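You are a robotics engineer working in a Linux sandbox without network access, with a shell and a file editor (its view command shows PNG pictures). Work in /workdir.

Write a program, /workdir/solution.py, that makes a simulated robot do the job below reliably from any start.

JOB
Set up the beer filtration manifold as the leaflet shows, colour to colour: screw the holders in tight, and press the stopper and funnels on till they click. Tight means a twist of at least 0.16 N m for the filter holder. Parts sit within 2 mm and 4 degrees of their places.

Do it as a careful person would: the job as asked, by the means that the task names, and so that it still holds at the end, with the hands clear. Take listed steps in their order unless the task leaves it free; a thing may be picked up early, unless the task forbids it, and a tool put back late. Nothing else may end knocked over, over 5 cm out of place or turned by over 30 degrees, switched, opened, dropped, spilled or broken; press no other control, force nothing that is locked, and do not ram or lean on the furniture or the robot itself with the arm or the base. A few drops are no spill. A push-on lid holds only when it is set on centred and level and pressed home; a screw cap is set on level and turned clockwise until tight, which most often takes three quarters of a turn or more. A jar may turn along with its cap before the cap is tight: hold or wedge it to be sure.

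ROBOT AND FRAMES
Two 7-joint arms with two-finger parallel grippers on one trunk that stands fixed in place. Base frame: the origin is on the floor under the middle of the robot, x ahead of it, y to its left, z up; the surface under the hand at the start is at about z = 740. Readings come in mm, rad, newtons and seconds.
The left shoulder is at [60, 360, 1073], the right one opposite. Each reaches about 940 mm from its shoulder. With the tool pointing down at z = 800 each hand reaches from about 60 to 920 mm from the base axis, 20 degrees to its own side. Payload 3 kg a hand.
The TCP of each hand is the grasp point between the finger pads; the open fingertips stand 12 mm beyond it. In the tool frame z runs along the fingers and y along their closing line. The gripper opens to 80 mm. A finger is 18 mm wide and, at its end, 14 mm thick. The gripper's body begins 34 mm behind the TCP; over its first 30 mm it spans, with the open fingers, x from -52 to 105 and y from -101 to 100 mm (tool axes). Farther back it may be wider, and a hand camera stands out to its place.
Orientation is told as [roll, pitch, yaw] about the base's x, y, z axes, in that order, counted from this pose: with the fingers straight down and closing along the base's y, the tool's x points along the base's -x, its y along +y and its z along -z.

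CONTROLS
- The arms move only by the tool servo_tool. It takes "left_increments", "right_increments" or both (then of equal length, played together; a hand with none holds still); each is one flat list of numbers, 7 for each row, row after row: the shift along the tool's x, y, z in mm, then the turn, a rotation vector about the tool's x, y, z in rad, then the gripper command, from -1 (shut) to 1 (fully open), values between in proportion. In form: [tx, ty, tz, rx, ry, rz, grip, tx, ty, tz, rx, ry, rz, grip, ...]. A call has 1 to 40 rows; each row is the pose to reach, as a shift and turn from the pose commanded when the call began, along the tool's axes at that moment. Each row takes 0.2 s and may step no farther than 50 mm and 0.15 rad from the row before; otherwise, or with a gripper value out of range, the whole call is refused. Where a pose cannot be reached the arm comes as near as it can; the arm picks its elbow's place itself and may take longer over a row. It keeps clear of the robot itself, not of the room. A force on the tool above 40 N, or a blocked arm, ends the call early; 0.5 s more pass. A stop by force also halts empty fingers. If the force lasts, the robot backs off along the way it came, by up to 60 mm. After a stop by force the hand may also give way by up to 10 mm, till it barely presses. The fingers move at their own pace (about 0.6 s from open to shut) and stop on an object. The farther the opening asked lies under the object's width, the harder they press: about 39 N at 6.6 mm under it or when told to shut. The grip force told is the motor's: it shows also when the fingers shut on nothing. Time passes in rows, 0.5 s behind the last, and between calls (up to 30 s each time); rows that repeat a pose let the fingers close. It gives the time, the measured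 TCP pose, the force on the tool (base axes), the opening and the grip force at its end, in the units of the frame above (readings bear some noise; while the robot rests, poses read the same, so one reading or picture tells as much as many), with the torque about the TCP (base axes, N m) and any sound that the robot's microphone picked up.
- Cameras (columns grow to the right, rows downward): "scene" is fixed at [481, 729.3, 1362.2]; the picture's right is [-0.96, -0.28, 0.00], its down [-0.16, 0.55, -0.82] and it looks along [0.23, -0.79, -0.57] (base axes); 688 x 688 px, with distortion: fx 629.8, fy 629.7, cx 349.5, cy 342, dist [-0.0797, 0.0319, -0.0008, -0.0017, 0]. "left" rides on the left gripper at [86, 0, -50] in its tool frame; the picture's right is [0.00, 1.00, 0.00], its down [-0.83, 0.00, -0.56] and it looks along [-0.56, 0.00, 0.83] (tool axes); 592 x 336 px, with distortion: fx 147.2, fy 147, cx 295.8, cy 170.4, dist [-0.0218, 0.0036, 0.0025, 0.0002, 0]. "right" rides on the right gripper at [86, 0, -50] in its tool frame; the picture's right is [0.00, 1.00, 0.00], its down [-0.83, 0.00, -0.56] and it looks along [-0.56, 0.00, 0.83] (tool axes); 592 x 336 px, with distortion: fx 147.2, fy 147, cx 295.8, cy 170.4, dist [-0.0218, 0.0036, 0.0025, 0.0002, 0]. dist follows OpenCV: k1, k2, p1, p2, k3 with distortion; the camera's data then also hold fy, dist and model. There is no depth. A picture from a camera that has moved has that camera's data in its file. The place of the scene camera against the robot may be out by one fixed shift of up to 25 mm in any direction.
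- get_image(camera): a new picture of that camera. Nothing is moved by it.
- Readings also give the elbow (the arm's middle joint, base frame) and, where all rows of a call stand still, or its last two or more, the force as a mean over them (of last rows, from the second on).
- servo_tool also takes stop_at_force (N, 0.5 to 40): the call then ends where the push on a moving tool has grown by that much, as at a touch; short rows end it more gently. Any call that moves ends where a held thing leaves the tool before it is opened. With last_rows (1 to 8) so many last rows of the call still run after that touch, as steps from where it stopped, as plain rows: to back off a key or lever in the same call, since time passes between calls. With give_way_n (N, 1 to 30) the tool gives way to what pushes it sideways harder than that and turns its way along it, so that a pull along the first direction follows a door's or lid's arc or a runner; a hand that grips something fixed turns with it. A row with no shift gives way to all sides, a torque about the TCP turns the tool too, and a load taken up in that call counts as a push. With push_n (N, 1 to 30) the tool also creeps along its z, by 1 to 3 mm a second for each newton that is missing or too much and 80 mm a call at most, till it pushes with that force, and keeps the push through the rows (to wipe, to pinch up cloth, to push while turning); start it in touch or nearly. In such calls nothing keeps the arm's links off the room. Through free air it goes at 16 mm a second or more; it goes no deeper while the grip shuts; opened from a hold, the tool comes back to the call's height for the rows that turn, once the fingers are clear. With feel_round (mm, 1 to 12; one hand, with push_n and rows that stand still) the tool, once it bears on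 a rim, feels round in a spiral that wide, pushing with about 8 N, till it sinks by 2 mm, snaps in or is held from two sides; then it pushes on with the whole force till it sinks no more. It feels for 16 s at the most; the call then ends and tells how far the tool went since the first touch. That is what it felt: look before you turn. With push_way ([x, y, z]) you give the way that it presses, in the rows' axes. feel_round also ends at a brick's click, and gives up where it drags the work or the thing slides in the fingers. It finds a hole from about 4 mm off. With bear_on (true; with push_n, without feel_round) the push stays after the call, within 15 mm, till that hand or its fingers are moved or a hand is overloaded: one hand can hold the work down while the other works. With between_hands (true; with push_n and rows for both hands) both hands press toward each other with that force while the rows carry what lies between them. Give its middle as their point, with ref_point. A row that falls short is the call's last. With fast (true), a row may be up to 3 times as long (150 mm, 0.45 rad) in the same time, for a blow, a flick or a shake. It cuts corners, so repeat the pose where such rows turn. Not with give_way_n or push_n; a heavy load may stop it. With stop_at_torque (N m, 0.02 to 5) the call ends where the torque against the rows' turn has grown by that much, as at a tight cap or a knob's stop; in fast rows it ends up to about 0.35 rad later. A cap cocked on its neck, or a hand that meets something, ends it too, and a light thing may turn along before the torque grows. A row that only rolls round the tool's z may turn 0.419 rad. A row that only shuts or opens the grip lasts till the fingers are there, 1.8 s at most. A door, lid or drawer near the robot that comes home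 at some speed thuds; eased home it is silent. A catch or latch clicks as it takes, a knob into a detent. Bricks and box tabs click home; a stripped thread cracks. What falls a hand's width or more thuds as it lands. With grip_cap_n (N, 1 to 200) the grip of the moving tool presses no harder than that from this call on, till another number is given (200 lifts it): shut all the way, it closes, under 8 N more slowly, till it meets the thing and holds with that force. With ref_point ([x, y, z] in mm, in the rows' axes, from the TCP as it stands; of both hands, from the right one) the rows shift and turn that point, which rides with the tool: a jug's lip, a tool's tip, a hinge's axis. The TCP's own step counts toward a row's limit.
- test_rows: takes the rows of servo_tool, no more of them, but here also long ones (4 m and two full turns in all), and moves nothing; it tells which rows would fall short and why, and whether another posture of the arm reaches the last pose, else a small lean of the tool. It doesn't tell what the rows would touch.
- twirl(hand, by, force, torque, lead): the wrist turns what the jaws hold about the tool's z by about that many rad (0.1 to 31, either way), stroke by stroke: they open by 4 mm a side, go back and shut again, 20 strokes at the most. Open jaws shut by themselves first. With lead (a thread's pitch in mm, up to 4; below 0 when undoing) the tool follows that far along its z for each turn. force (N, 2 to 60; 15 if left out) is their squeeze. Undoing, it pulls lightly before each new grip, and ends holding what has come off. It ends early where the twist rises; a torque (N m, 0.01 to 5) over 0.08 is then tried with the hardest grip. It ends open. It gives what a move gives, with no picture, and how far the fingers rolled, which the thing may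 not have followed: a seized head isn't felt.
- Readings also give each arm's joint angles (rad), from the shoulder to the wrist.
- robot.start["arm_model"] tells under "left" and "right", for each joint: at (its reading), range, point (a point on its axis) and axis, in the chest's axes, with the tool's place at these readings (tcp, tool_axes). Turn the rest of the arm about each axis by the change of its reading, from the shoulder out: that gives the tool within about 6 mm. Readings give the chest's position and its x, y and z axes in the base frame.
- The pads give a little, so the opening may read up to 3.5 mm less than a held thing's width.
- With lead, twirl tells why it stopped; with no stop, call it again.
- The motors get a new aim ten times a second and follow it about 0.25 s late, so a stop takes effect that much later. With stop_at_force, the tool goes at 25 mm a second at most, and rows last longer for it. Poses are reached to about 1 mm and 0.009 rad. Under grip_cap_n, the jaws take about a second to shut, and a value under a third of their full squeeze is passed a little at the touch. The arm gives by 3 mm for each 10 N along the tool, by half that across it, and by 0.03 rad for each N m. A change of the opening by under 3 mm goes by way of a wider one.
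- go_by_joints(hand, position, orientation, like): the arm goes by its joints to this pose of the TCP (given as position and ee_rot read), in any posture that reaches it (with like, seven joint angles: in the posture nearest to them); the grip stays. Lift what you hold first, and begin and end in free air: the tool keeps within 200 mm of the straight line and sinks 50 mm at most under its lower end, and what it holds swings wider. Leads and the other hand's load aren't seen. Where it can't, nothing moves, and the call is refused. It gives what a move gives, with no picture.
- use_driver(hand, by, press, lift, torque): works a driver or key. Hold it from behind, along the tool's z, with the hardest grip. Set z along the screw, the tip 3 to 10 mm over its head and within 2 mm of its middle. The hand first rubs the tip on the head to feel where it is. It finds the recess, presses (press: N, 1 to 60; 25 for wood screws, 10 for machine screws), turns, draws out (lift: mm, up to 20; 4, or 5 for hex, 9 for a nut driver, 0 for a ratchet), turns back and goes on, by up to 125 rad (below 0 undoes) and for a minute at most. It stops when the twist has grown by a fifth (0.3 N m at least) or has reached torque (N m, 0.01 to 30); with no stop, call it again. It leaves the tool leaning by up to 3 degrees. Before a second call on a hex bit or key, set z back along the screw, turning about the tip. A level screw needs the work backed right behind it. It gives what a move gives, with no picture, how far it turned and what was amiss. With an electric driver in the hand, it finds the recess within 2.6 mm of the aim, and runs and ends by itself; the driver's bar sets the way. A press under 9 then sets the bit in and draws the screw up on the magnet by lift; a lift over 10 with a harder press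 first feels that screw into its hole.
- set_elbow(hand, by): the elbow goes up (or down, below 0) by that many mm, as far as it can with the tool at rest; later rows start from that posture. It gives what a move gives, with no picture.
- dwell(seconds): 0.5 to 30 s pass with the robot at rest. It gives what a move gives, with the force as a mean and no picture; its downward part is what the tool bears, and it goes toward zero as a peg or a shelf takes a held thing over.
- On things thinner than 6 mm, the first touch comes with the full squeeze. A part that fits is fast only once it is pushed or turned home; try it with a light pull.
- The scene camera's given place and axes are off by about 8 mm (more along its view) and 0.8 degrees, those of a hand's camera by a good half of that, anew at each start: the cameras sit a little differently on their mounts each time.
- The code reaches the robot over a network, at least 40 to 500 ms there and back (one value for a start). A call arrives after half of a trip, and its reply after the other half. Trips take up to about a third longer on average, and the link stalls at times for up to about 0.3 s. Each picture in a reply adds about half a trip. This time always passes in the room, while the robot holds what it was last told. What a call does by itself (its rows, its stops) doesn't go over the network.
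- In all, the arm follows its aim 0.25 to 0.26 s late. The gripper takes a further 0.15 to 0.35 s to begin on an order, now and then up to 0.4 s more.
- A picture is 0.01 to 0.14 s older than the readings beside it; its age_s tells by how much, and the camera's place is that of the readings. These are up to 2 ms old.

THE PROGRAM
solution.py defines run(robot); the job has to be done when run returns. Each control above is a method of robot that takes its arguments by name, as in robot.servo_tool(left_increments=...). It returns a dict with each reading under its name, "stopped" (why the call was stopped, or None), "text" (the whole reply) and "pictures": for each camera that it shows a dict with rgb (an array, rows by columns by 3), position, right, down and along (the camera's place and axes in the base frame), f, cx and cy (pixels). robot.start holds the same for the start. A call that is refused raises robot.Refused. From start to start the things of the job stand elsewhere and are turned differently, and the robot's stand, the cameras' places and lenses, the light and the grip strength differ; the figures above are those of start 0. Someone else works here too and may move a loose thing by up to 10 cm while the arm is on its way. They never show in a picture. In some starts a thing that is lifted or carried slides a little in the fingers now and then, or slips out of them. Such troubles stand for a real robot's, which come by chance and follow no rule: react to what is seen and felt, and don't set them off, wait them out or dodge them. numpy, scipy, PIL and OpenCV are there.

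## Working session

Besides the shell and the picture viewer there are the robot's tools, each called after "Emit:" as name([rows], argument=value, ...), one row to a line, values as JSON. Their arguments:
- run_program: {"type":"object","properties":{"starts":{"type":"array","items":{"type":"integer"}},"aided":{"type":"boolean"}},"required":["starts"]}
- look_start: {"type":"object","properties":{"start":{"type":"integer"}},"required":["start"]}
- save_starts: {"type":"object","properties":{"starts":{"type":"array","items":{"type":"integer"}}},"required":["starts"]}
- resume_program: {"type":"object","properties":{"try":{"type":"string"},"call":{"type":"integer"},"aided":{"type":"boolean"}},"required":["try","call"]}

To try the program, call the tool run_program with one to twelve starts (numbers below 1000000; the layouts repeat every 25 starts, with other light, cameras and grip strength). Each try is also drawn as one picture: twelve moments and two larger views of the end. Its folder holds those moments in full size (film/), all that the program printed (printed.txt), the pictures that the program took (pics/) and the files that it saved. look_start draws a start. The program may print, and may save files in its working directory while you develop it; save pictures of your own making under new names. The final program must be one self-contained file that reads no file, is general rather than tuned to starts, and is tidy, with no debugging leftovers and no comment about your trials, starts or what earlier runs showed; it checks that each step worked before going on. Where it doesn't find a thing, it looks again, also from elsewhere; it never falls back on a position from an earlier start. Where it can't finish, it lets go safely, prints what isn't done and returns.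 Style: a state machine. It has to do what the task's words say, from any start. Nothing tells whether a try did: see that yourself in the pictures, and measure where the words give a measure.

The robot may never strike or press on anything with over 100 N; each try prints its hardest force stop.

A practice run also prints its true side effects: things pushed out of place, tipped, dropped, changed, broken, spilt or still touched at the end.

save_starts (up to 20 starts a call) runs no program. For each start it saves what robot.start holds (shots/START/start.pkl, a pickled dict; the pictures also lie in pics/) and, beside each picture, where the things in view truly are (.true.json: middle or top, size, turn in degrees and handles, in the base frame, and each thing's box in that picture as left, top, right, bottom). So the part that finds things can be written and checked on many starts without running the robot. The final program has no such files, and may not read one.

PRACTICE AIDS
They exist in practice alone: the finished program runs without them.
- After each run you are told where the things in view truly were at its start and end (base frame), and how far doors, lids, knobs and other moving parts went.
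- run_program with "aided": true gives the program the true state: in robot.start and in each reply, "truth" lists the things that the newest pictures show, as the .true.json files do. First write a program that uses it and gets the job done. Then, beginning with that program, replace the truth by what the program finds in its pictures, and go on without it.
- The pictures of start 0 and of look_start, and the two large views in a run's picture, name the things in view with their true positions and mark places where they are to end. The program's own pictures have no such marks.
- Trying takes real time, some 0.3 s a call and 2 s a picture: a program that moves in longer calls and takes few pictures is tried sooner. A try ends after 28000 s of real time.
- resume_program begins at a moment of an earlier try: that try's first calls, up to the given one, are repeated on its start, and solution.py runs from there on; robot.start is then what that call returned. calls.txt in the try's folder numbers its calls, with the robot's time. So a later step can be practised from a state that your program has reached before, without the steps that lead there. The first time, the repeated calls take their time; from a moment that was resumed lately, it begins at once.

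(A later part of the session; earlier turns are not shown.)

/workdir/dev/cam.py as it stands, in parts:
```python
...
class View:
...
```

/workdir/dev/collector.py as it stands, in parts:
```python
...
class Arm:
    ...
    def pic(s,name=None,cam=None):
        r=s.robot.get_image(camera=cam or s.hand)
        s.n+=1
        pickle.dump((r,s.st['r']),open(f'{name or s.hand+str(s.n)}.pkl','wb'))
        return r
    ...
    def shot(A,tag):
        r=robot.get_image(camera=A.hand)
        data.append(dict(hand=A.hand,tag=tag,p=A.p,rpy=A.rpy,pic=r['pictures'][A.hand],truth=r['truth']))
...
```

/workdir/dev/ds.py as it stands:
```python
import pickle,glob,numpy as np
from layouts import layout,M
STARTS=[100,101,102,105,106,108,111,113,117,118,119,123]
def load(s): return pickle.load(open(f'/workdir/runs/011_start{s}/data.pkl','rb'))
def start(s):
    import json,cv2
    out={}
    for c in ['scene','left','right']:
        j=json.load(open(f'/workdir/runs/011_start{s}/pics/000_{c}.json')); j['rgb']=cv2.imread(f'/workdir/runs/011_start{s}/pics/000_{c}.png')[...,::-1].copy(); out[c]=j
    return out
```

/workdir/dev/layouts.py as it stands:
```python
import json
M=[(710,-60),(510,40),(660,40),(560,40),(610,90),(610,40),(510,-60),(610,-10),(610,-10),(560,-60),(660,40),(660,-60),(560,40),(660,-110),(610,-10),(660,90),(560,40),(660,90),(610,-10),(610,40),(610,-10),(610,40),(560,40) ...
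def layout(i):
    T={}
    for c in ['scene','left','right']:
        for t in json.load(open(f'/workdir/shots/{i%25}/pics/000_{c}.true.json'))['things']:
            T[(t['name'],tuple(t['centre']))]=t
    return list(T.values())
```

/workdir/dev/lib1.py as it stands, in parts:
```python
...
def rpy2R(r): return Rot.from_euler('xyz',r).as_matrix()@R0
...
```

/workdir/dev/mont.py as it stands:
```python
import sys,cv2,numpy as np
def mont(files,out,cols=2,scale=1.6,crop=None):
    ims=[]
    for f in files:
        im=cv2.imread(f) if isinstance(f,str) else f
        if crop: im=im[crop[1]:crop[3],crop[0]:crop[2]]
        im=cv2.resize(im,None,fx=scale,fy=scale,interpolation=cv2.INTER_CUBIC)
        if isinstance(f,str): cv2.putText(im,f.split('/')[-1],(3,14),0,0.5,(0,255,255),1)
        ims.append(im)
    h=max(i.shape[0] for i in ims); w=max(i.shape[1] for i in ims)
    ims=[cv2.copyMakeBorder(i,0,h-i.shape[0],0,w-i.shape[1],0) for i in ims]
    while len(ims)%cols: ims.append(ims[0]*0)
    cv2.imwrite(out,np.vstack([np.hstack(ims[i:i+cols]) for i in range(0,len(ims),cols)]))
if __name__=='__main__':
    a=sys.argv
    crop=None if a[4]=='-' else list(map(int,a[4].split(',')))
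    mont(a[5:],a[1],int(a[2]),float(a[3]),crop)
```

View /workdir/dev/a.png

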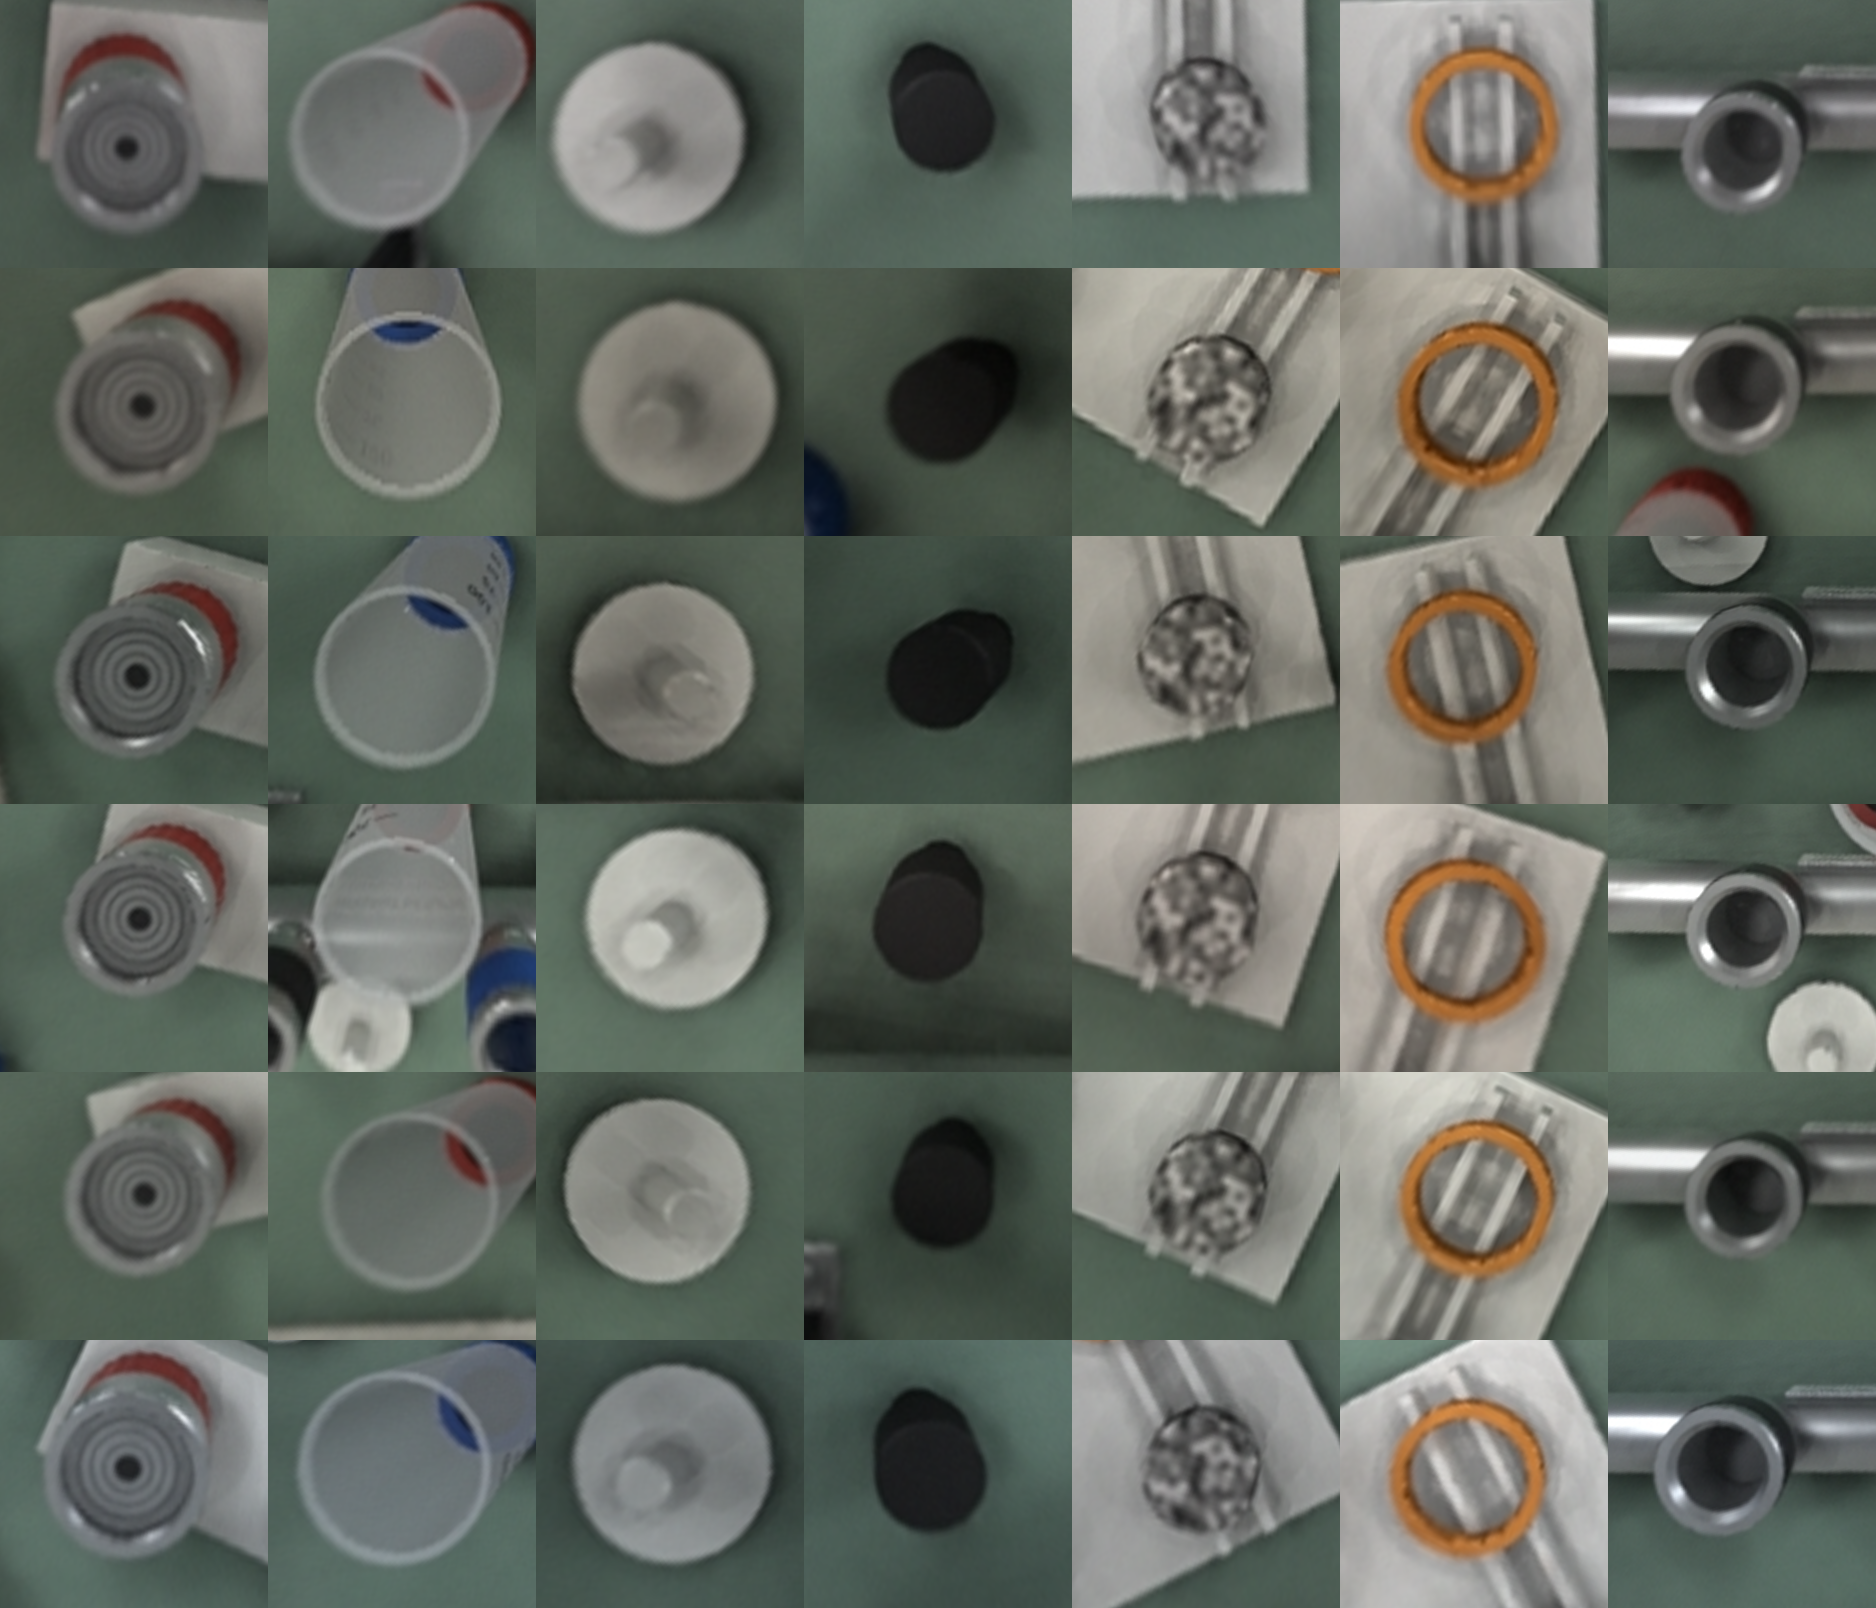

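```bash
cd /workdir/dev; cat > t5.py <<'E'
from ds import *; from cam import *; import cv2
from lib1 import rpy2R
np.set_printoptions(precision=2,suppress=True,linewidth=200)
def feat(rgb):
    a=np.log(cv2.GaussianBlur(rgb.astype(np.float32),(0,0),0.7)+6)
    return np.dstack([a[...,0]-a[...,1],a[...,2]-a[...,1],a.mean(2)])
for s in STARTS:
    m,d=load(s)
    for h in ['left','right']:
        D=[e for e in d if e['hand']==h]
        A=np.vstack([np.c_[rpy2R(e['rpy']),np.eye(3)[:,:2]] for e in D]); b=np.concatenate([e['pic']['position']-e['p'] for e in D])
        x=np.linalg.lstsq(A,b,rcond=None)[0]
        T=[];o={}
        for e in D:
            F=feat(e['pic']['rgb']); V=View(e['pic'])
            g=F[:220][(F[:220,:,0]<-0.1)&(F[:220,:,1]<0.05)&(F[:220,:,2]>3.4)]; t=np.median(g,0); T.append(t)
            Z={'filter holder':(792,15),'filter funnel':(818,15),'funnel lid':(752,20),'rubber stopper':(770,8),'sintered disc':(760,9)}
            if e['tag'] in Z:
                tr=min([t for t in e['truth'] if t['name']==e['tag']],key=lambda t:np.hypot(*(np.array(t['centre'][:2])-e['p'][:2])))
                z,r=Z[e['tag']]; o[e['tag'].split()[1]]=np.median(V.top(*tr['centre'][:2],z,r*.8,1,F).reshape(-1,3),0)-t
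            o['body']=np.median(F[305:330,200:400].reshape(-1,3),0)-t
        print(s,h[0],x,'%.2f'%(A@x-b).std(),'T',np.mean(T,0),np.std(T,0),*[f'{k}{v}' for k,v in o.items()])
E
python3 t5.py
python3 - <<'E'
import sys; sys.path.insert(0,'/workdir/dev')
from ds import *
m,d=load(102)
for e in d: print(e['hand'],e['tag'],e['p'].round(),[t['centre'][:2] for t in e['truth'] if t['name']=='filter funnel' and t['centre'][0]>700])
E
```

```text
100 l [ 86.06   0.15 -51.12  -0.88  -0.54] 0.16 T [-0.15 -0.1   4.6 ] [0.   0.   0.02] body[0.1  0.06 0.05] lid[0.16 0.08 0.4 ] funnel[0.12 0.09 0.3 ] holder[ 0.15  0.11 -0.01]
100 r [ 86.2    0.11 -50.72   0.2    1.34] 0.16 T [-0.16 -0.09  4.77] [0.01 0.   0.04] body[0.13 0.08 0.05] lid[0.15 0.08 0.51] stopper[ 0.16  0.11 -1.1 ] disc[ 0.17  0.08 -0.11]
101 l [ 86.27  -0.09 -51.04   0.88   0.22] 0.23 T [-0.16 -0.09  4.51] [0.   0.   0.05] body[0.13 0.09 0.23] funnel[0.12 0.09 0.07] holder[ 0.14  0.11 -0.13]
101 r [ 86.06  -0.17 -50.88  -0.55  -1.17] 0.15 T [-0.2  -0.07  4.42] [0.   0.   0.13] body[0.14 0.09 0.19] lid[0.16 0.08 0.18] stopper[ 0.15  0.12 -1.26] disc[ 0.18  0.08 -0.11]
102 l [ 86.01   0.07 -51.42  -0.94  -1.2 ] 0.20 T [-0.13 -0.15  4.51] [0.   0.   0.08] body[0.17 0.08 0.27] stopper[ 0.17  0.1  -1.07] lid[0.16 0.08 0.32] holder[ 0.15  0.1  -0.05]
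102 r [ 86.14   0.04 -51.05  -0.67   1.86] 0.21 T [-0.14 -0.15  4.62] [0.   0.   0.09] body[0.11 0.06 0.05] funnel[0.13 0.09 0.23] lid[0.16 0.09 0.52] disc[0.17 0.08 0.09]
105 l [ 86.24   0.11 -51.51  -1.25   0.3 ] 0.17 T [-0.22 -0.1   4.47] [0.   0.   0.05] body[0.13 0.08 0.2 ] stopper[ 0.14  0.09 -1.17] holder[ 0.15  0.11 -0.1 ]
105 r [ 86.16   0.03 -51.12   1.6    1.32] 0.18 T [-0.18 -0.1   4.48] [0.   0.   0.07] body[ 0.13  0.06 -0.09] funnel[0.11 0.09 0.2 ] lid[0.16 0.08 0.5 ] disc[ 0.17  0.08 -0.03]
106 l [ 86.16  -0.1  -51.35   0.36  -1.15] 0.13 T [-0.18 -0.13  4.52] [0.  0.  0.1] body[0.12 0.08 0.29] stopper[ 0.16  0.1  -1.1 ] holder[ 0.14  0.11 -0.01] funnel[0.12 0.09 0.24]
106 r [ 86.22   0.12 -51.01  -1.8    0.58] 0.15 T [-0.14 -0.14  4.56] [0.   0.   0.07] body[0.13 0.07 0.17] lid[0.16 0.07 0.27] disc[ 0.17  0.07 -0.06]
108 l [ 86.16  -0.01 -51.36  -1.19  -0.08] 0.17 T [-0.12 -0.13  4.48] [0.   0.   0.06] body[0.12 0.08 0.08] stopper[ 0.16  0.1  -1.14] funnel[0.12 0.09 0.08] holder[ 0.14  0.11 -0.03]
108 r [ 86.11  -0.19 -50.99   0.95   1.75] 0.16 T [-0.11 -0.16  4.29] [0.   0.   0.08] body[0.14 0.08 0.23] lid[ 0.17  0.11 -0.56] disc[0.19 0.09 0.21]
111 l [ 87.11  -0.05 -50.7   -0.69  -0.82] 0.12 T [-0.16 -0.05  4.49] [0.   0.   0.05] body[0.15 0.1  0.33] holder[ 0.14  0.11 -0.05] funnel[0.12 0.09 0.19]
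111 r [ 86.07   0.04 -51.08  -0.51   1.73] 0.20 T [-0.18 -0.06  4.76] [0.   0.   0.06] body[ 0.1   0.07 -0.1 ] funnel[0.11 0.09 0.17] lid[0.16 0.08 0.42] disc[0.17 0.08 0.17] stopper[ 0.14  0.1  -1.1 ]
113 l [ 86.15  -0.05 -51.24  -0.45  -0.96] 0.16 T [-0.17 -0.12  4.76] [0.   0.   0.07] body[0.13 0.09 0.34] lid[0.15 0.07 0.49] funnel[0.13 0.09 0.26] holder[ 0.15  0.11 -0.08]
113 r [ 86.17  -0.02 -50.96  -0.86   1.53] 0.20 T [-0.13 -0.13  4.71] [0.   0.   0.06] body[-0.02 -0.02 -0.38] stopper[ 0.16  0.11 -1.08] disc[ 0.17  0.08 -0.01] lid[0.16 0.09 0.42]
117 l [ 86.28  -0.03 -51.09   0.87  -0.34] 0.18 T [-0.2  -0.09  4.4 ] [0.   0.   0.04] body[ 0.1   0.07 -0.08] stopper[ 0.16  0.12 -1.03] holder[ 0.14  0.11 -0.06] funnel[0.12 0.09 0.07]
117 r [ 86.17   0.   -50.91  -1.25  -0.67] 0.16 T [-0.2  -0.1   4.56] [0.   0.   0.09] body[0.14 0.09 0.18] lid[0.15 0.07 0.15] funnel[0.13 0.1  0.19] disc[0.17 0.08 0.05]
118 l [ 86.12   0.08 -51.08   0.7    0.2 ] 0.21 T [-0.17 -0.13  4.61] [0.   0.   0.05] body[0.11 0.08 0.06] funnel[0.12 0.09 0.04] stopper[ 0.16  0.1  -1.26] holder[ 0.15  0.11 -0.06]
118 r [ 86.29  -0.06 -50.84  -0.53  -1.16] 0.18 T [-0.17 -0.13  4.7 ] [0.   0.   0.09] body[ 0.12  0.07 -0.03] lid[0.16 0.08 0.3 ] disc[ 0.17  0.08 -0.02]
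119 l [ 84.31   0.01 -48.47  -0.58  -0.95] 0.19 T [-0.14 -0.1   4.5 ] [0.   0.   0.06] body[0.14 0.09 0.2 ] lid[0.16 0.08 0.47] funnel[0.12 0.09 0.13] holder[ 0.14  0.11 -0.17] stopper[ 0.16  0.1  -1.13]
119 r [ 86.4    0.01 -50.99  -0.4    1.7 ] 0.15 T [-0.16 -0.09  4.53] [0.   0.   0.07] body[0.14 0.08 0.23] lid[0.16 0.08 0.41] disc[ 0.17  0.08 -0.01]
123 l [ 86.18  -0.1  -51.06   0.85   0.36] 0.16 T [-0.19 -0.07  4.6 ] [0.   0.   0.09] body[-0.03 -0.02 -0.13] lid[0.16 0.08 0.52] funnel[0.12 0.09 0.15] holder[ 0.15  0.11 -0.  ] stopper[ 0.16  0.11 -1.07]
123 r [ 86.1   -0.   -50.84  -0.37  -1.3 ] 0.19 T [-0.17 -0.08  4.71] [0.   0.   0.09] body[0.12 0.07 0.01] lid[0.16 0.08 0.53] disc[0.17 0.07 0.02]
left S1 [ 429.  430. 1000.] [[752.0, -3.0]]
right S1 [ 430. -430. 1000.] [[752.0, -3.0]]
left S2 [ 430.  129. 1000.] [[752.0, -3.0]]
left S3 [681. 372. 950.] [[752.0, -3.0]]
left C [710.  80. 940.] [[752.0, -3.0]]
left C [660. 110. 880.] [[752.0, -3.0]]
left C [701. 100. 865.] [[752.0, -3.0]]
left C [705.  10. 869.] [[775.0, -59.0]]
left C [660. -10. 880.] [[775.0, -59.0]]
left rubber stopper [444.  81. 834.] [[775.0, -59.0]]
left funnel lid [600. 114. 836.] [[775.0, -59.0]]
left filter holder [705. 324. 842.] [[775.0, -59.0]]
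left filter holder [672. 409. 842.] [[775.0, -59.0]]
right S2 [ 432. -129. 1000.] [[775.0, -59.0]]
right S3 [ 680. -291.  950.] [[775.0, -59.0]]
right C [711.  -0. 940.] [[775.0, -59.0]]
right C [660. -30. 879.] [[775.0, -59.0]]
right C [700. -20. 864.] [[775.0, -59.0]]
right C [705.  71. 870.] [[775.0, -59.0]]
right C [660.  90. 880.] [[775.0, -59.0]]
right filter funnel [496.   3. 868.] [[775.0, -59.0]]
right filter funnel [751.  -3. 867.] [[775.0, -59.0]]
right gasket ring [ 770. -209.  836.] [[775.0, -59.0]]
right funnel lid [ 515. -242.  835.] [[775.0, -59.0]]
right sintered disc [ 830. -244.  834.] [[775.0, -59.0]]
right gasket ring [ 726. -280.  835.] [[775.0, -59.0]]
right sintered disc [ 786. -318.  835.] [[775.0, -59.0]]
```

```bash
cd /workdir/dev; cat > t6.py <<'E'
from ds import *; from cam import *; import cv2
from mont import mont
ims=[]
for s in [100,101,106,113]:
    m,d=load(s)
    C=[e for e in d if e['tag']=='C' and e['hand']=='left']
    for k,dy in [(0,0),(0,95),(1,0),(2,95),(3,-95),(3,0),(4,-95)]:
        ims.append(View(C[k]['pic']).top(m[0],m[1]+dy,812,32,0.24)[...,::-1])
mont(ims,'a.png',7,1.0)
E
python3 t6.py; python3 - <<'E'
import pickle,cv2,sys,numpy as np
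sys.path.insert(0,'/workdir/dev')
from mont import mont
ims=[]
for n in 'h1 h2 sin0 sin1 sin2 gas0 gas1 gas2 fun1 lid1'.split():
    r,st=pickle.load(open(f'/workdir/runs/010_start0/{n}.pkl','rb'))
    h=list(r['pictures'])[0]; im=r['pictures'][h]['rgb'][...,::-1][60:336,140:450].copy()
    cv2.putText(im,f"{n} {st[h+'_position']}",(2,12),0,0.4,(0,255,255)); ims.append(im)
import glob
for f in sorted(glob.glob('/workdir/runs/007_start0/*_held*.pkl'))[:2]:
    r,st=pickle.load(open(f,'rb'))
    h=list(r['pictures'])[0]; im=r['pictures'][h]['rgb'][...,::-1][60:336,140:450].copy()
    cv2.putText(im,f"{f.split('/')[-1]} {st[h+'_position']}",(2,12),0,0.4,(0,255,255)); ims.append(im)
mont(ims,'/workdir/dev/b.png',4,1.55)
E
```

```text
(no output)
```

View /workdir/dev/a.png

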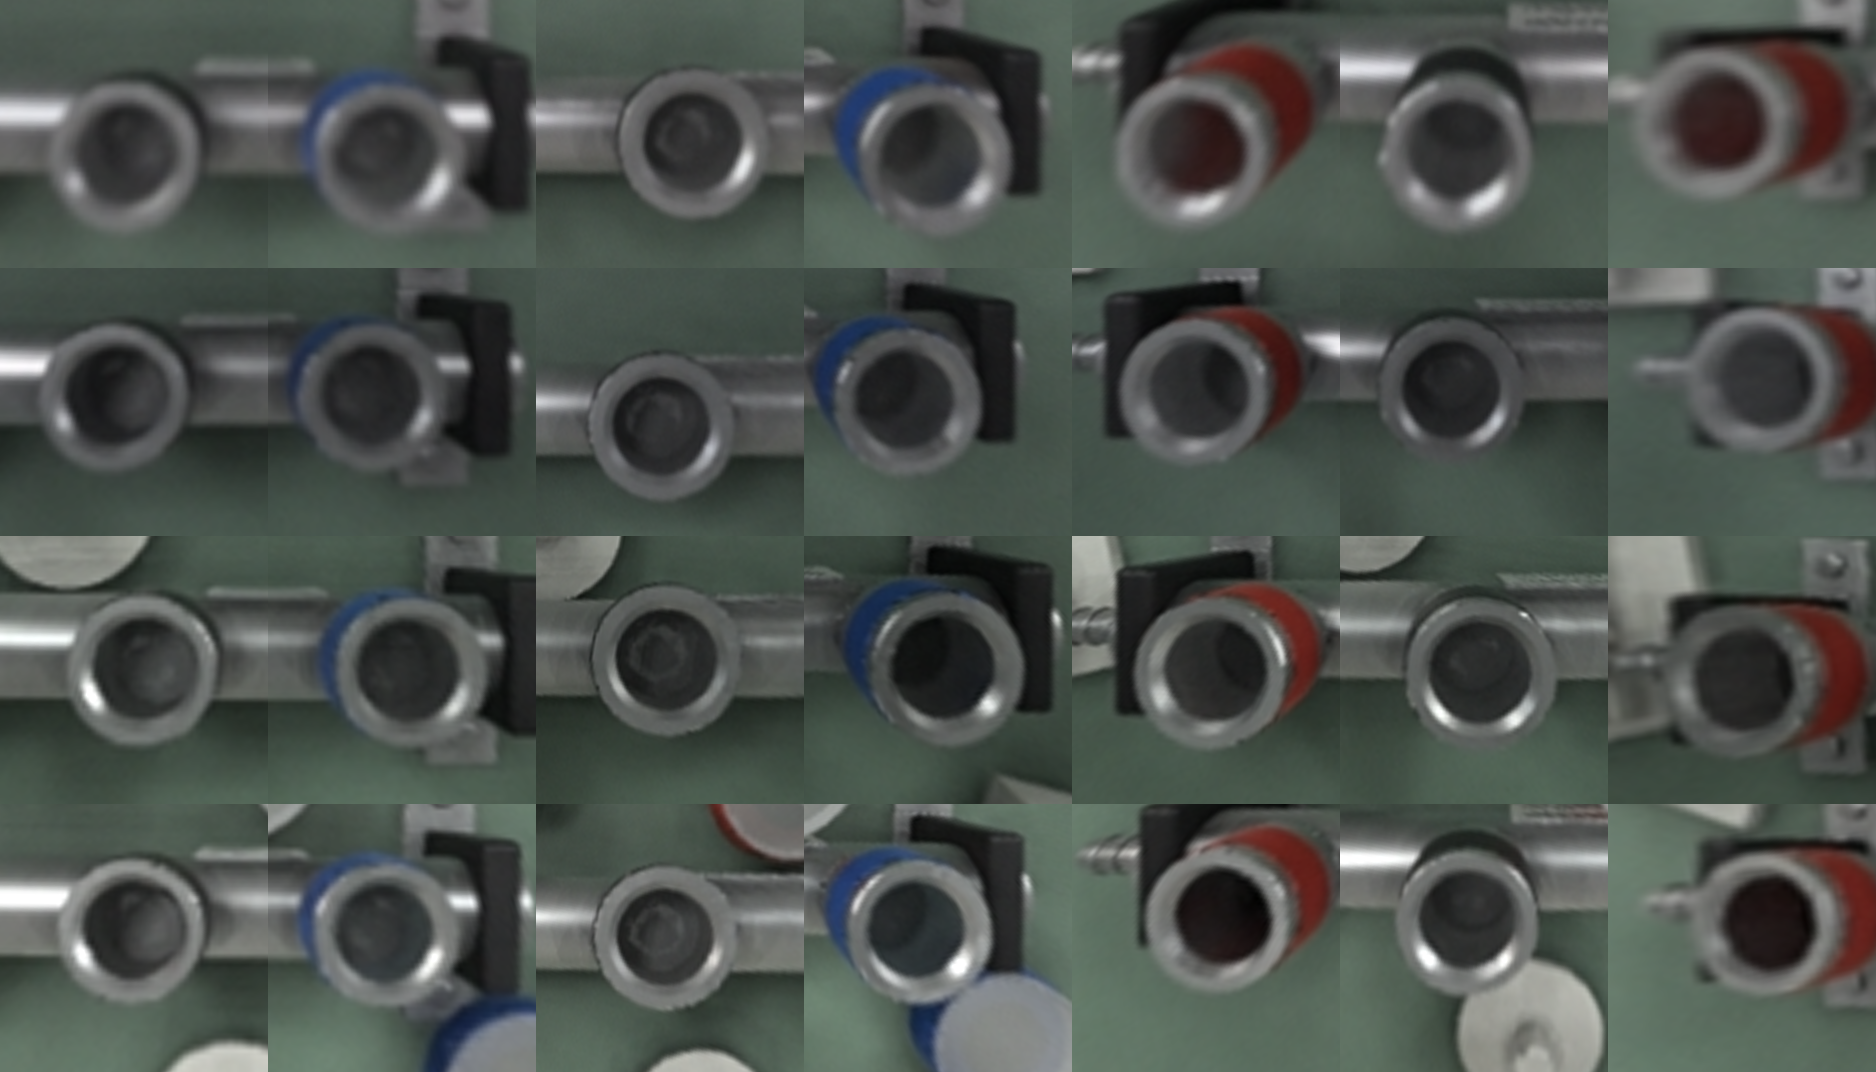

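View /workdir/dev/b.png

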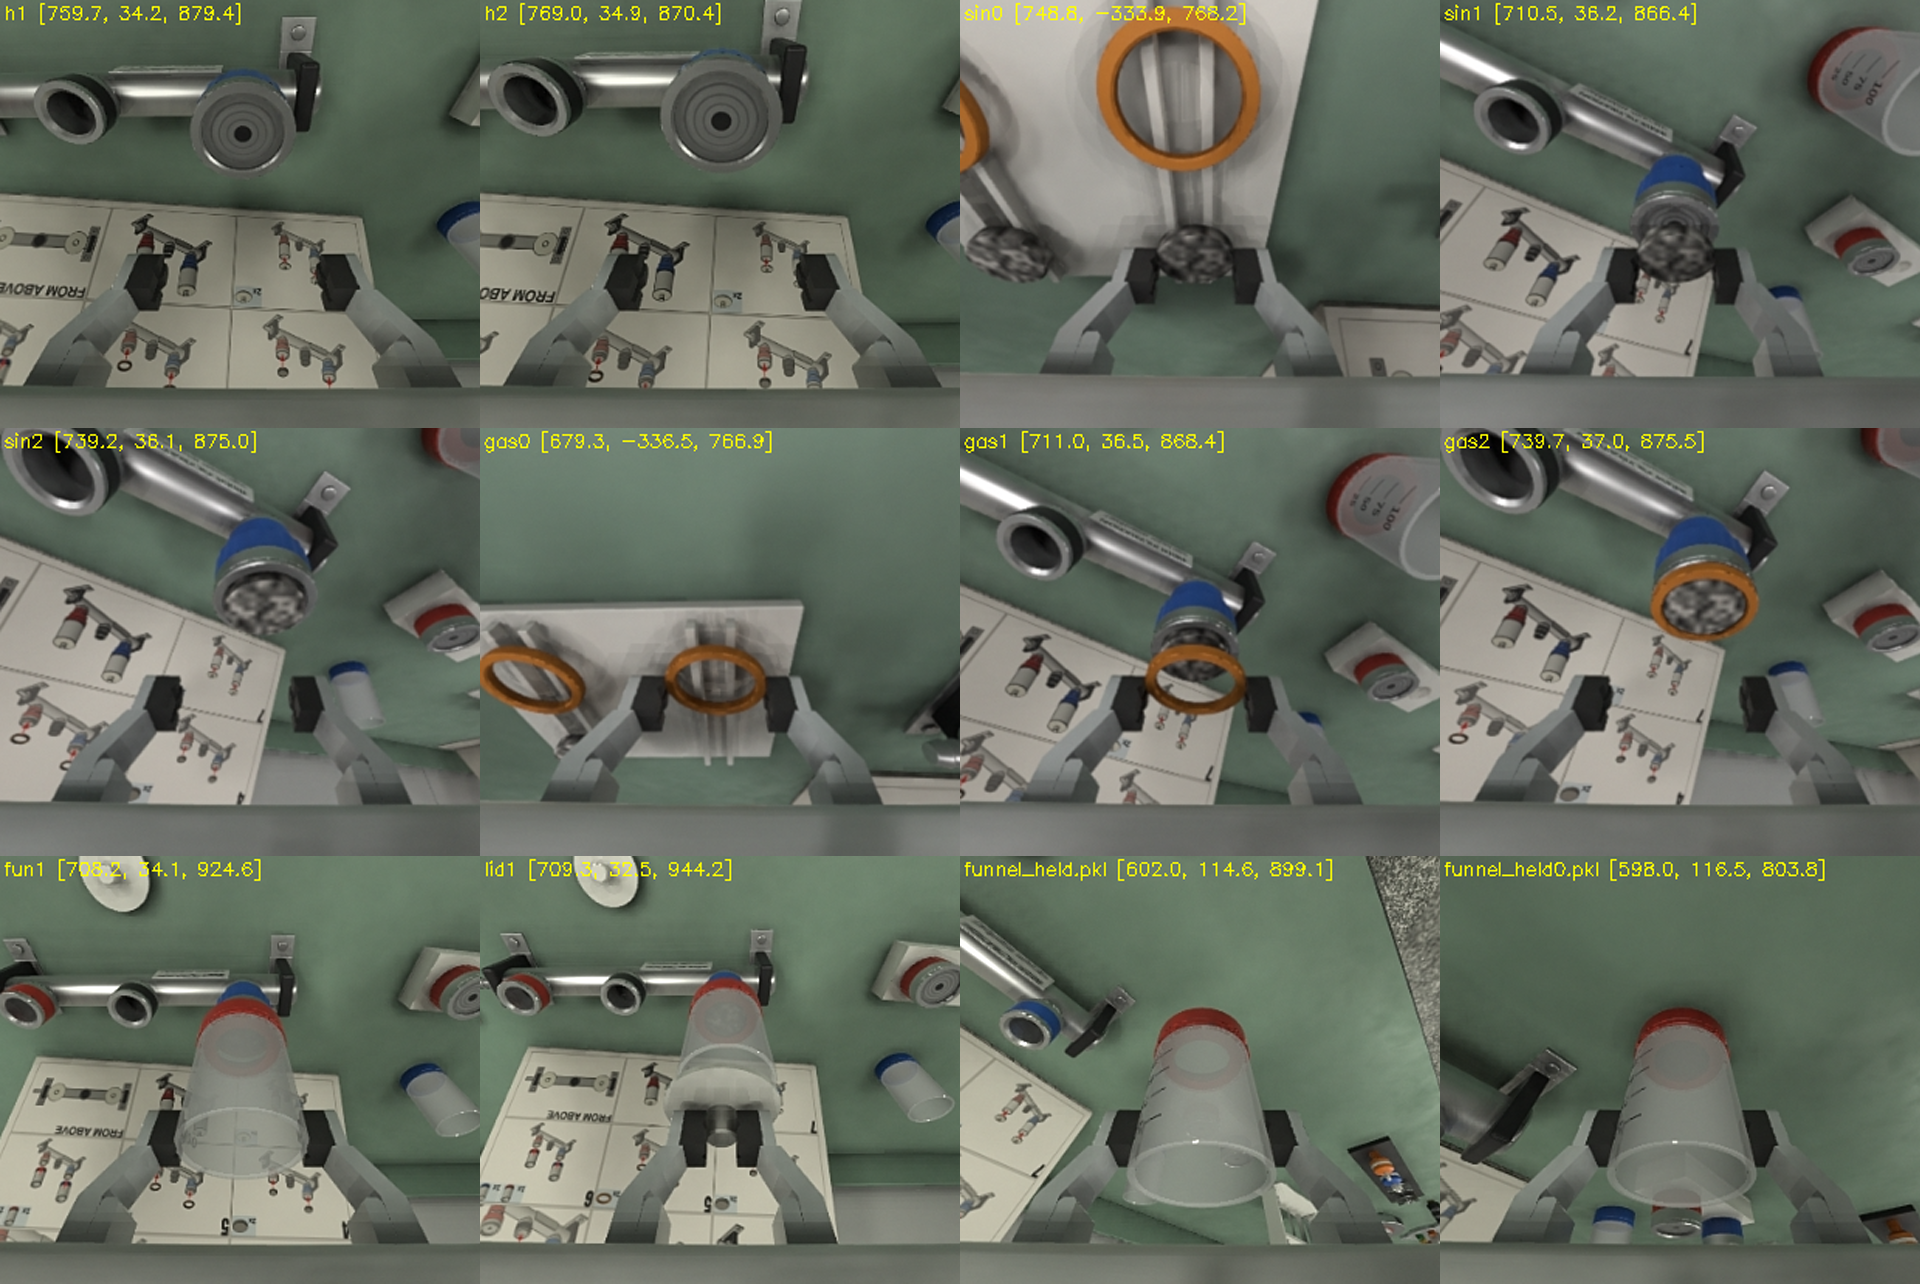

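```bash
cd /workdir/dev; cat > p1.py <<'E'
import numpy as np, cv2
from collections import namedtuple
from scipy.optimize import least_squares
from scipy.spatial.transform import Rotation

def unit(v):
    return v / np.maximum(np.linalg.norm(v, axis=-1, keepdims=True), 1e-9)

def soft(x):
    return np.clip(0.5 + 0.5 * x, 0, 1)

def box(xs, ys, zs):
    return np.array([(x, y, z) for x in xs for y in ys for z in zs], float)

class Picture:
    def __init__(self, shot, mount, tcp, axes, width):
        self.shot, self.mount = shot, mount
        u, _, v = np.linalg.svd(np.column_stack([shot["right"], shot["down"], shot["along"]]))
        self.given = np.array(shot["position"], float), u @ v
        rgb = cv2.GaussianBlur(shot["rgb"].astype(np.float32), (0, 0), 0.6)
        log = np.log(rgb + 6)
        tone = np.dstack([log[..., 0] - log[..., 1], log[..., 2] - log[..., 1], log.mean(2)])
        covered = np.zeros(rgb.shape[:2], np.uint8)
        h = width / 2
        pieces = [box((-21, 21), (-104, 104), (-34, -48))]
        for s in (-1, 1):
            pad = box((-9, 9), (s * h, s * (h + 14)), (12, -7))
            pieces += [pad, np.vstack([pad[1::2], box((-11, 11), (s * (h + 20), s * (h + 46)), (-34,))])]
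        for piece in pieces:
            cv2.fillConvexPoly(covered, cv2.convexHull(self.project(tcp + piece @ axes.T).astype(np.int32)), 1)
        self.covered = cv2.dilate(covered, np.ones((5, 5), np.uint8)) > 0
        greenish = (tone[..., 0] < -0.06) & (tone[..., 1] < 0.03) & (tone[..., 2] > 3.4) & ~self.covered
        self.bench = np.median(tone[greenish], axis=0)
        red, blue, light = np.moveaxis(tone - self.bench, 2, 0)
        self.tone = tone - self.bench
        self.maps = {"light": rgb.mean(2) / np.exp(self.bench[2]),
                     "warm": (rgb[..., 0] - rgb[..., 2]) / np.exp(self.bench[2]),
                     }
        for m in self.maps.values():
            m[self.covered] = np.nan

    def pose(self, mount=None):
        mount = self.mount if mount is None else mount
        origin, axes = self.given
        return origin + axes @ mount[:3], axes @ Rotation.from_rotvec(mount[3:]).as_matrix()

    def project(self, points, mount=None):
        origin, axes = self.pose(mount)
        q = (points - origin) @ axes
        depth = np.maximum(q[..., 2], 0.3 * np.hypot(q[..., 0], q[..., 1]) + 1e-6)
        x, y = q[..., 0] / depth, q[..., 1] / depth
        k1, k2, p1, p2, k3 = self.shot["dist"]
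        r2 = x * x + y * y
        gain = 1 + r2 * (k1 + r2 * (k2 + r2 * k3))
        return np.stack([self.shot["f"] * (x * gain + 2 * p1 * x * y + p2 * (r2 + 2 * x * x)) + self.shot["cx"],
                         self.shot["fy"] * (y * gain + p1 * (r2 + 2 * y * y) + 2 * p2 * x * y) + self.shot["cy"]], -1)

    def sample(self, name, points):
        uv = self.project(points).astype(np.float32).reshape(-1, points.shape[-2], 2)
        values = cv2.remap(self.maps[name], uv, None, cv2.INTER_LINEAR, borderValue=np.nan)
        return values.reshape(points.shape[:-1])

Edge = namedtuple("Edge", "r z arc map step")
ALL, NEAR, FAR = (0, 180), (0, 75), (105, 180)
EDGES = {
 "holder": [Edge(3.5, -3, ALL, "light", -0.3)],
 "port": [Edge(11.8, -2.5, ALL, "light", -0.3)],
 "lid": [Edge(28, -13, FAR, "light", 0.3), Edge(28, -17, NEAR, "light", 0.3)],
 "stopper": [Edge(16, 0, (80, 180), "light", -0.3), Edge(10.5, -30, (0,50), "light", -0.3)],
 "funnel": [Edge(26.5, 0, (60, 180), "light", 0.2), Edge(28, -78, NEAR, "light", -0.1)],
 "gasket": [Edge(22.5, 0, FAR, "warm", 0.5), Edge(22.5, -5, NEAR, "warm", 0.5), Edge(18, -5, FAR, "warm", -0.5), Edge(18, 0, NEAR, "warm", -0.5)],
 "disc": [Edge(17.5, 0, FAR, "light", -0.3), Edge(17.5, -7.5, NEAR, "light", -0.3)],
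}

def fit_round(pic, edges, top, reach=6.0, dbg=None):
    top = np.array(top, float)
    origin = pic.pose()[0]
    facing = np.arctan2(*(origin - top)[1::-1])
    span = max(0.7, 0.9 * np.linalg.norm(origin - top) / pic.shot["f"])
    rims, normals = [], []
    for edge in edges:
        half = np.radians(np.arange(edge.arc[0] + 2.5, edge.arc[1], 5))
        angle = facing + np.r_[-half[::-1], half]
        normals.append(np.column_stack([np.cos(angle), np.sin(angle), 0 * angle]))
        rims.append(edge.r * normals[-1] + [0, 0, edge.z])

    def contrast(shifts, outward):
        parts = []
        for edge, rim, normal in zip(edges, rims, normals):
            points = top + shifts + rim + outward * normal
            parts.append((pic.sample(edge.map, points - span * normal) - pic.sample(edge.map, points + span * normal)) / edge.step)
        return np.nan_to_num(np.concatenate(parts, -1))

    steps = np.arange(-reach, reach + 0.1, 0.75)
    shifts = box(steps, steps, (0,))
    top += shifts[np.tanh(contrast(shifts[:, None], 0)).mean(1).argmax()]
    normal = np.vstack(normals)
    design = np.column_stack([normal[:, :2], np.ones(len(normal))])
    outward = np.linspace(-1.6, 1.6, 17) * span
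    for _ in range(2):
        profile = contrast(0, outward[:, None, None])
        strength = profile.max(0)
        peak = np.maximum(profile - 0.7 * strength, 0) + 1e-9
        offset = outward @ peak / peak.sum(0)
        trust = np.clip(strength, 0, 1) * (np.abs(outward[profile.argmax(0)]) < outward[-1])
        answer = np.zeros(3)
        for _ in range(6):
            weight = trust / (1 + ((offset - design @ answer) / (0.5 * span)) ** 2)
            answer = np.linalg.solve(design.T @ (design * weight[:, None]) + np.diag([0.1, 0.1, 2]), design.T @ (weight * offset))
        top[:2] += answer[:2]
    if dbg is not None:
        dbg.update(offset=offset - design[:, :2] @ answer[:2], trust=trust, dr=answer[2], n=[len(x) for x in normals], ang=np.degrees((np.arctan2(normal[:,1],normal[:,0])-facing+np.pi)%(2*np.pi)-np.pi))
    return top, float(weight.mean())

def calibrate(mount, sightings):
    """sightings: (picture, key, top, pixel)"""
    keys = sorted({s[1] for s in sightings})
    first = np.array([next(s[2] for s in sightings if s[1] == k) for k in keys])
    def misfit(x):
        places = first + np.column_stack([x[6:].reshape(-1, 2), np.zeros(len(keys))])
        errors = [(pic.project(places[keys.index(k)], x[:6]) - pixel) / 0.2 for pic, k, _, pixel in sightings]
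        return np.concatenate(errors + [x[:3] / 5, x[3:6] / 0.012])
    res = least_squares(misfit, np.r_[mount, np.zeros(2 * len(keys))], loss="soft_l1", x_scale="jac")
    mount[:] = res.x[:6]
    return dict(zip(keys, first[:, :2] + res.x[6:].reshape(-1, 2))), res.fun[:-6].reshape(-1, 2) * 0.2
E
cat > t7.py <<'E'
from ds import *; from p1 import *; from lib1 import rpy2R
import sys,pickle
np.set_printoptions(precision=2,suppress=True,linewidth=200)
K={'filter holder':('holder',792),'filter funnel':('funnel',818),'funnel lid':('lid',765),'rubber stopper':('stopper',770),'sintered disc':('disc',760.5),'gasket ring':('gasket',758)}
def things(e,m):
    T=[(K[t['name']][0],np.array([*t['centre'][:2],K[t['name']][1]])) for t in e['truth'] if t['name'] in K and t['tilt']==0]
    return T+[('port',np.array([m[0],m[1]+k*95,812.])) for k in (-1,0,1)]
def pics(s,h,mount):
    m,d=load(s); return m,[(e,Picture(e['pic'],mount,e['p'],rpy2R(e['rpy']),80)) for e in d if e['hand']==h]
if __name__=='__main__':
  out={}
  for s in STARTS:
    for h in ['left','right']:
        mount=np.zeros(6); m,P=pics(s,h,mount)
        for it in range(3):
            S=[]
            for e,p in P:
                for k,t in things(e,m):
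                    o=p.pose()[0]; dist=np.linalg.norm(o-t)
                    if k not in('holder','port','gasket','lid') or dist>260 or (o[2]-t[2])<0.55*dist: continue
                    f,q=fit_round(p,EDGES[k],t,9 if it==0 else 3)
                    if q>0.5:
                        f[2]+=EDGES[k][0].z; S.append((p,(k,*t[:2]),f,p.project(f)))
            pl,res=calibrate(mount,S)
        err=np.array([v-k[1:] for k,v in pl.items()])
        kinds=np.array([x[1][0] for x in S])
        print(s,h[0],len(S),mount[:3],mount[3:]*1000,'bias',err.mean(0),'sd',err.std(0),*[f'{k} {np.sqrt((res[kinds==k]**2).mean()):.2f}' for k in sorted(set(kinds))],'ports',np.array([v-k[1:] for k,v in pl.items() if k[0]=='port']).ravel())
        out[s,h]=mount
  pickle.dump(out,open('mounts.pkl','wb'))
E
time python3 t7.py
```

```text
100 l 29 [ 2.74 -5.53 -3.46] [ 1.03 -1.37 -6.27] bias [-0.48 -0.24] sd [0.32 0.3 ] holder 0.13 lid 0.38 port 0.23 ports [-0.42 -0.72 -0.83 -0.19 -0.95 -0.23]
100 r 25 [-0.76  0.81 -2.34] [-8.83 -3.89 -0.19] bias [0.38 1.51] sd [0.28 0.3 ] gasket 0.16 lid 0.30 port 0.20 ports [0.07 1.48 0.26 1.43 0.3  1.84]
101 l 20 [ 5.69  1.62 -1.06] [-3.88  0.56  3.  ] bias [0.83 0.72] sd [0.38 0.71] holder 0.10 lid 0.00 port 0.16 ports [0.71 0.62 0.87 0.53 0.89 0.15]
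101 r 27 [ 4.9  -0.66 -7.91] [ 0.91 -0.87  4.77] bias [-0.26 -1.31] sd [0.3  0.48] gasket 0.21 lid 0.51 port 0.43 ports [-0.29 -1.84 -0.16 -1.21 -0.04 -0.25]
102 l 22 [-3.15 -1.35  9.21] [-9.71 -2.63  5.06] bias [-0.61 -1.26] sd [0.34 0.37] holder 0.14 lid 0.45 port 0.26 ports [-1.07 -1.36 -0.86 -1.18 -0.7  -1.07]
102 r 23 [-0.24 -1.12  3.87] [1.65 1.44 2.68] bias [-0.61  1.6 ] sd [0.39 0.57] gasket 0.19 lid 0.32 port 0.36 ports [-0.94  1.82 -0.64  1.93 -0.48  2.33]
105 l 19 [ 4.96  4.13 -0.09] [-4.32 -0.79  6.22] bias [-1.22  0.12] sd [0.27 0.2 ] holder 0.07 port 0.27 ports [-1.11 -0.1  -1.28  0.42 -1.41  0.25]
105 r 25 [ 0.04 -6.24  4.92] [ 1.99 -2.3  -4.97] bias [1.31 1.29] sd [0.33 0.53] gasket 0.10 lid 0.72 port 0.23 ports [1.27 1.34 1.58 1.27 1.68 1.4 ]
106 l 23 [-2.74 -0.85  1.54] [-0.81  1.89 -5.64] bias [ 0.54 -0.84] sd [0.34 0.44] holder 0.06 lid 0.14 port 0.21 ports [ 0.61 -1.03  0.45 -0.92  0.26 -0.91]
106 r 27 [ 3.91 -1.76 -5.93] [-7.97  2.61  0.13] bias [-1.78  1.02] sd [0.33 0.48] gasket 0.11 lid 0.49 port 0.30 ports [-1.74  0.52 -1.87  0.7  -1.65  1.62]
108 l 25 [2.54 2.26 1.4 ] [-3.39 -4.33  6.19] bias [-1.28 -0.05] sd [0.54 0.46] holder 0.14 lid 0.17 port 0.19 ports [-1.33 -0.07 -1.24 -0.08 -1.28 -0.45]
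108 r 30 [ 1.17 -4.25 -4.76] [-11.4    2.05   5.6 ] bias [0.91 1.87] sd [0.48 0.3 ] gasket 0.11 lid 0.32 port 0.33 ports [0.9  1.66 1.02 1.61 1.09 2.16]
111 l 24 [-4.66  5.99 -0.17] [-2.38  7.75 -3.  ] bias [-0.84 -0.85] sd [0.23 0.3 ] holder 0.09 lid 0.22 port 0.17 ports [-1.24 -0.5  -0.83 -0.78 -0.52 -0.96]
111 r 29 [-5.58 -1.47 -1.1 ] [ 0.65 -3.83 -4.56] bias [-0.49  1.93] sd [0.15 0.14] gasket 0.26 lid 0.39 port 0.24 ports [-0.63  2.05 -0.57  1.69 -0.5   1.95]
113 l 31 [ 1.06  1.5  -4.68] [-6.53  3.03 -6.38] bias [-0.38 -0.69] sd [0.3  0.35] holder 0.21 lid 0.33 port 0.25 ports [-0.43 -0.99 -0.45 -0.48 -0.3  -0.27]
113 r 24 [5.78 0.62 6.7 ] [-5.87 -7.18 -1.42] bias [-1.02  1.9 ] sd [0.45 0.56] gasket 0.20 lid 0.10 port 0.27 ports [-1.13  1.79 -0.7   1.82 -0.48  2.91]
117 l 15 [-5.27  2.14  3.83] [ 7.67  4.62 -5.35] bias [ 1.3  -0.52] sd [0.3  0.33] holder 0.14 lid 0.16 ports []
117 r 19 [ 0.51  3.9  -3.54] [-1.01 12.4   0.21] bias [-0.7  -1.01] sd [0.28 0.18] gasket 0.33 lid 0.22 ports []
118 l 22 [1.16 1.46 0.67] [-0.28 -8.43 -5.56] bias [0.51 0.38] sd [0.35 0.33] holder 0.09 lid 0.08 port 0.31 ports [0.42 0.79 0.5  0.36 0.52 0.06]
118 r 26 [-1.76  0.14  0.24] [-12.57   3.07   2.54] bias [-0.6  -0.97] sd [0.18 0.5 ] gasket 0.08 lid 0.30 port 0.40 ports [-0.62 -1.7  -0.44 -1.18 -0.36  0.05]
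119 l 14 [ -4.47   1.34 -13.83] [-1.71 -3.76  1.55] bias [-0.82 -0.75] sd [0.68 0.37] holder 0.13 lid 0.15 ports []
119 r 16 [-3.75  2.74  5.03] [-4.22 -5.03 -8.86] bias [-0.96  1.44] sd [0.42 0.41] gasket 0.14 lid 0.25 ports []
123 l 19 [ 4.33 -0.69 10.4 ] [ -9.14 -15.34   1.68] bias [0.63 0.23] sd [0.36 0.22] holder 0.11 lid 0.13 port 0.22 ports [ 0.49 -0.09  0.81  0.34  1.09  0.04]
123 r 20 [ 0.66 -2.19  0.07] [-5.97 -3.04  2.11] bias [-0.31 -1.16] sd [0.33 0.32] gasket 0.16 lid 0.00 port 0.27 ports [-0.03 -1.33 -0.32 -1.41 -0.46 -1.07]
real	1m26.410s
user	1m23.789s
sys	0m1.009s
```

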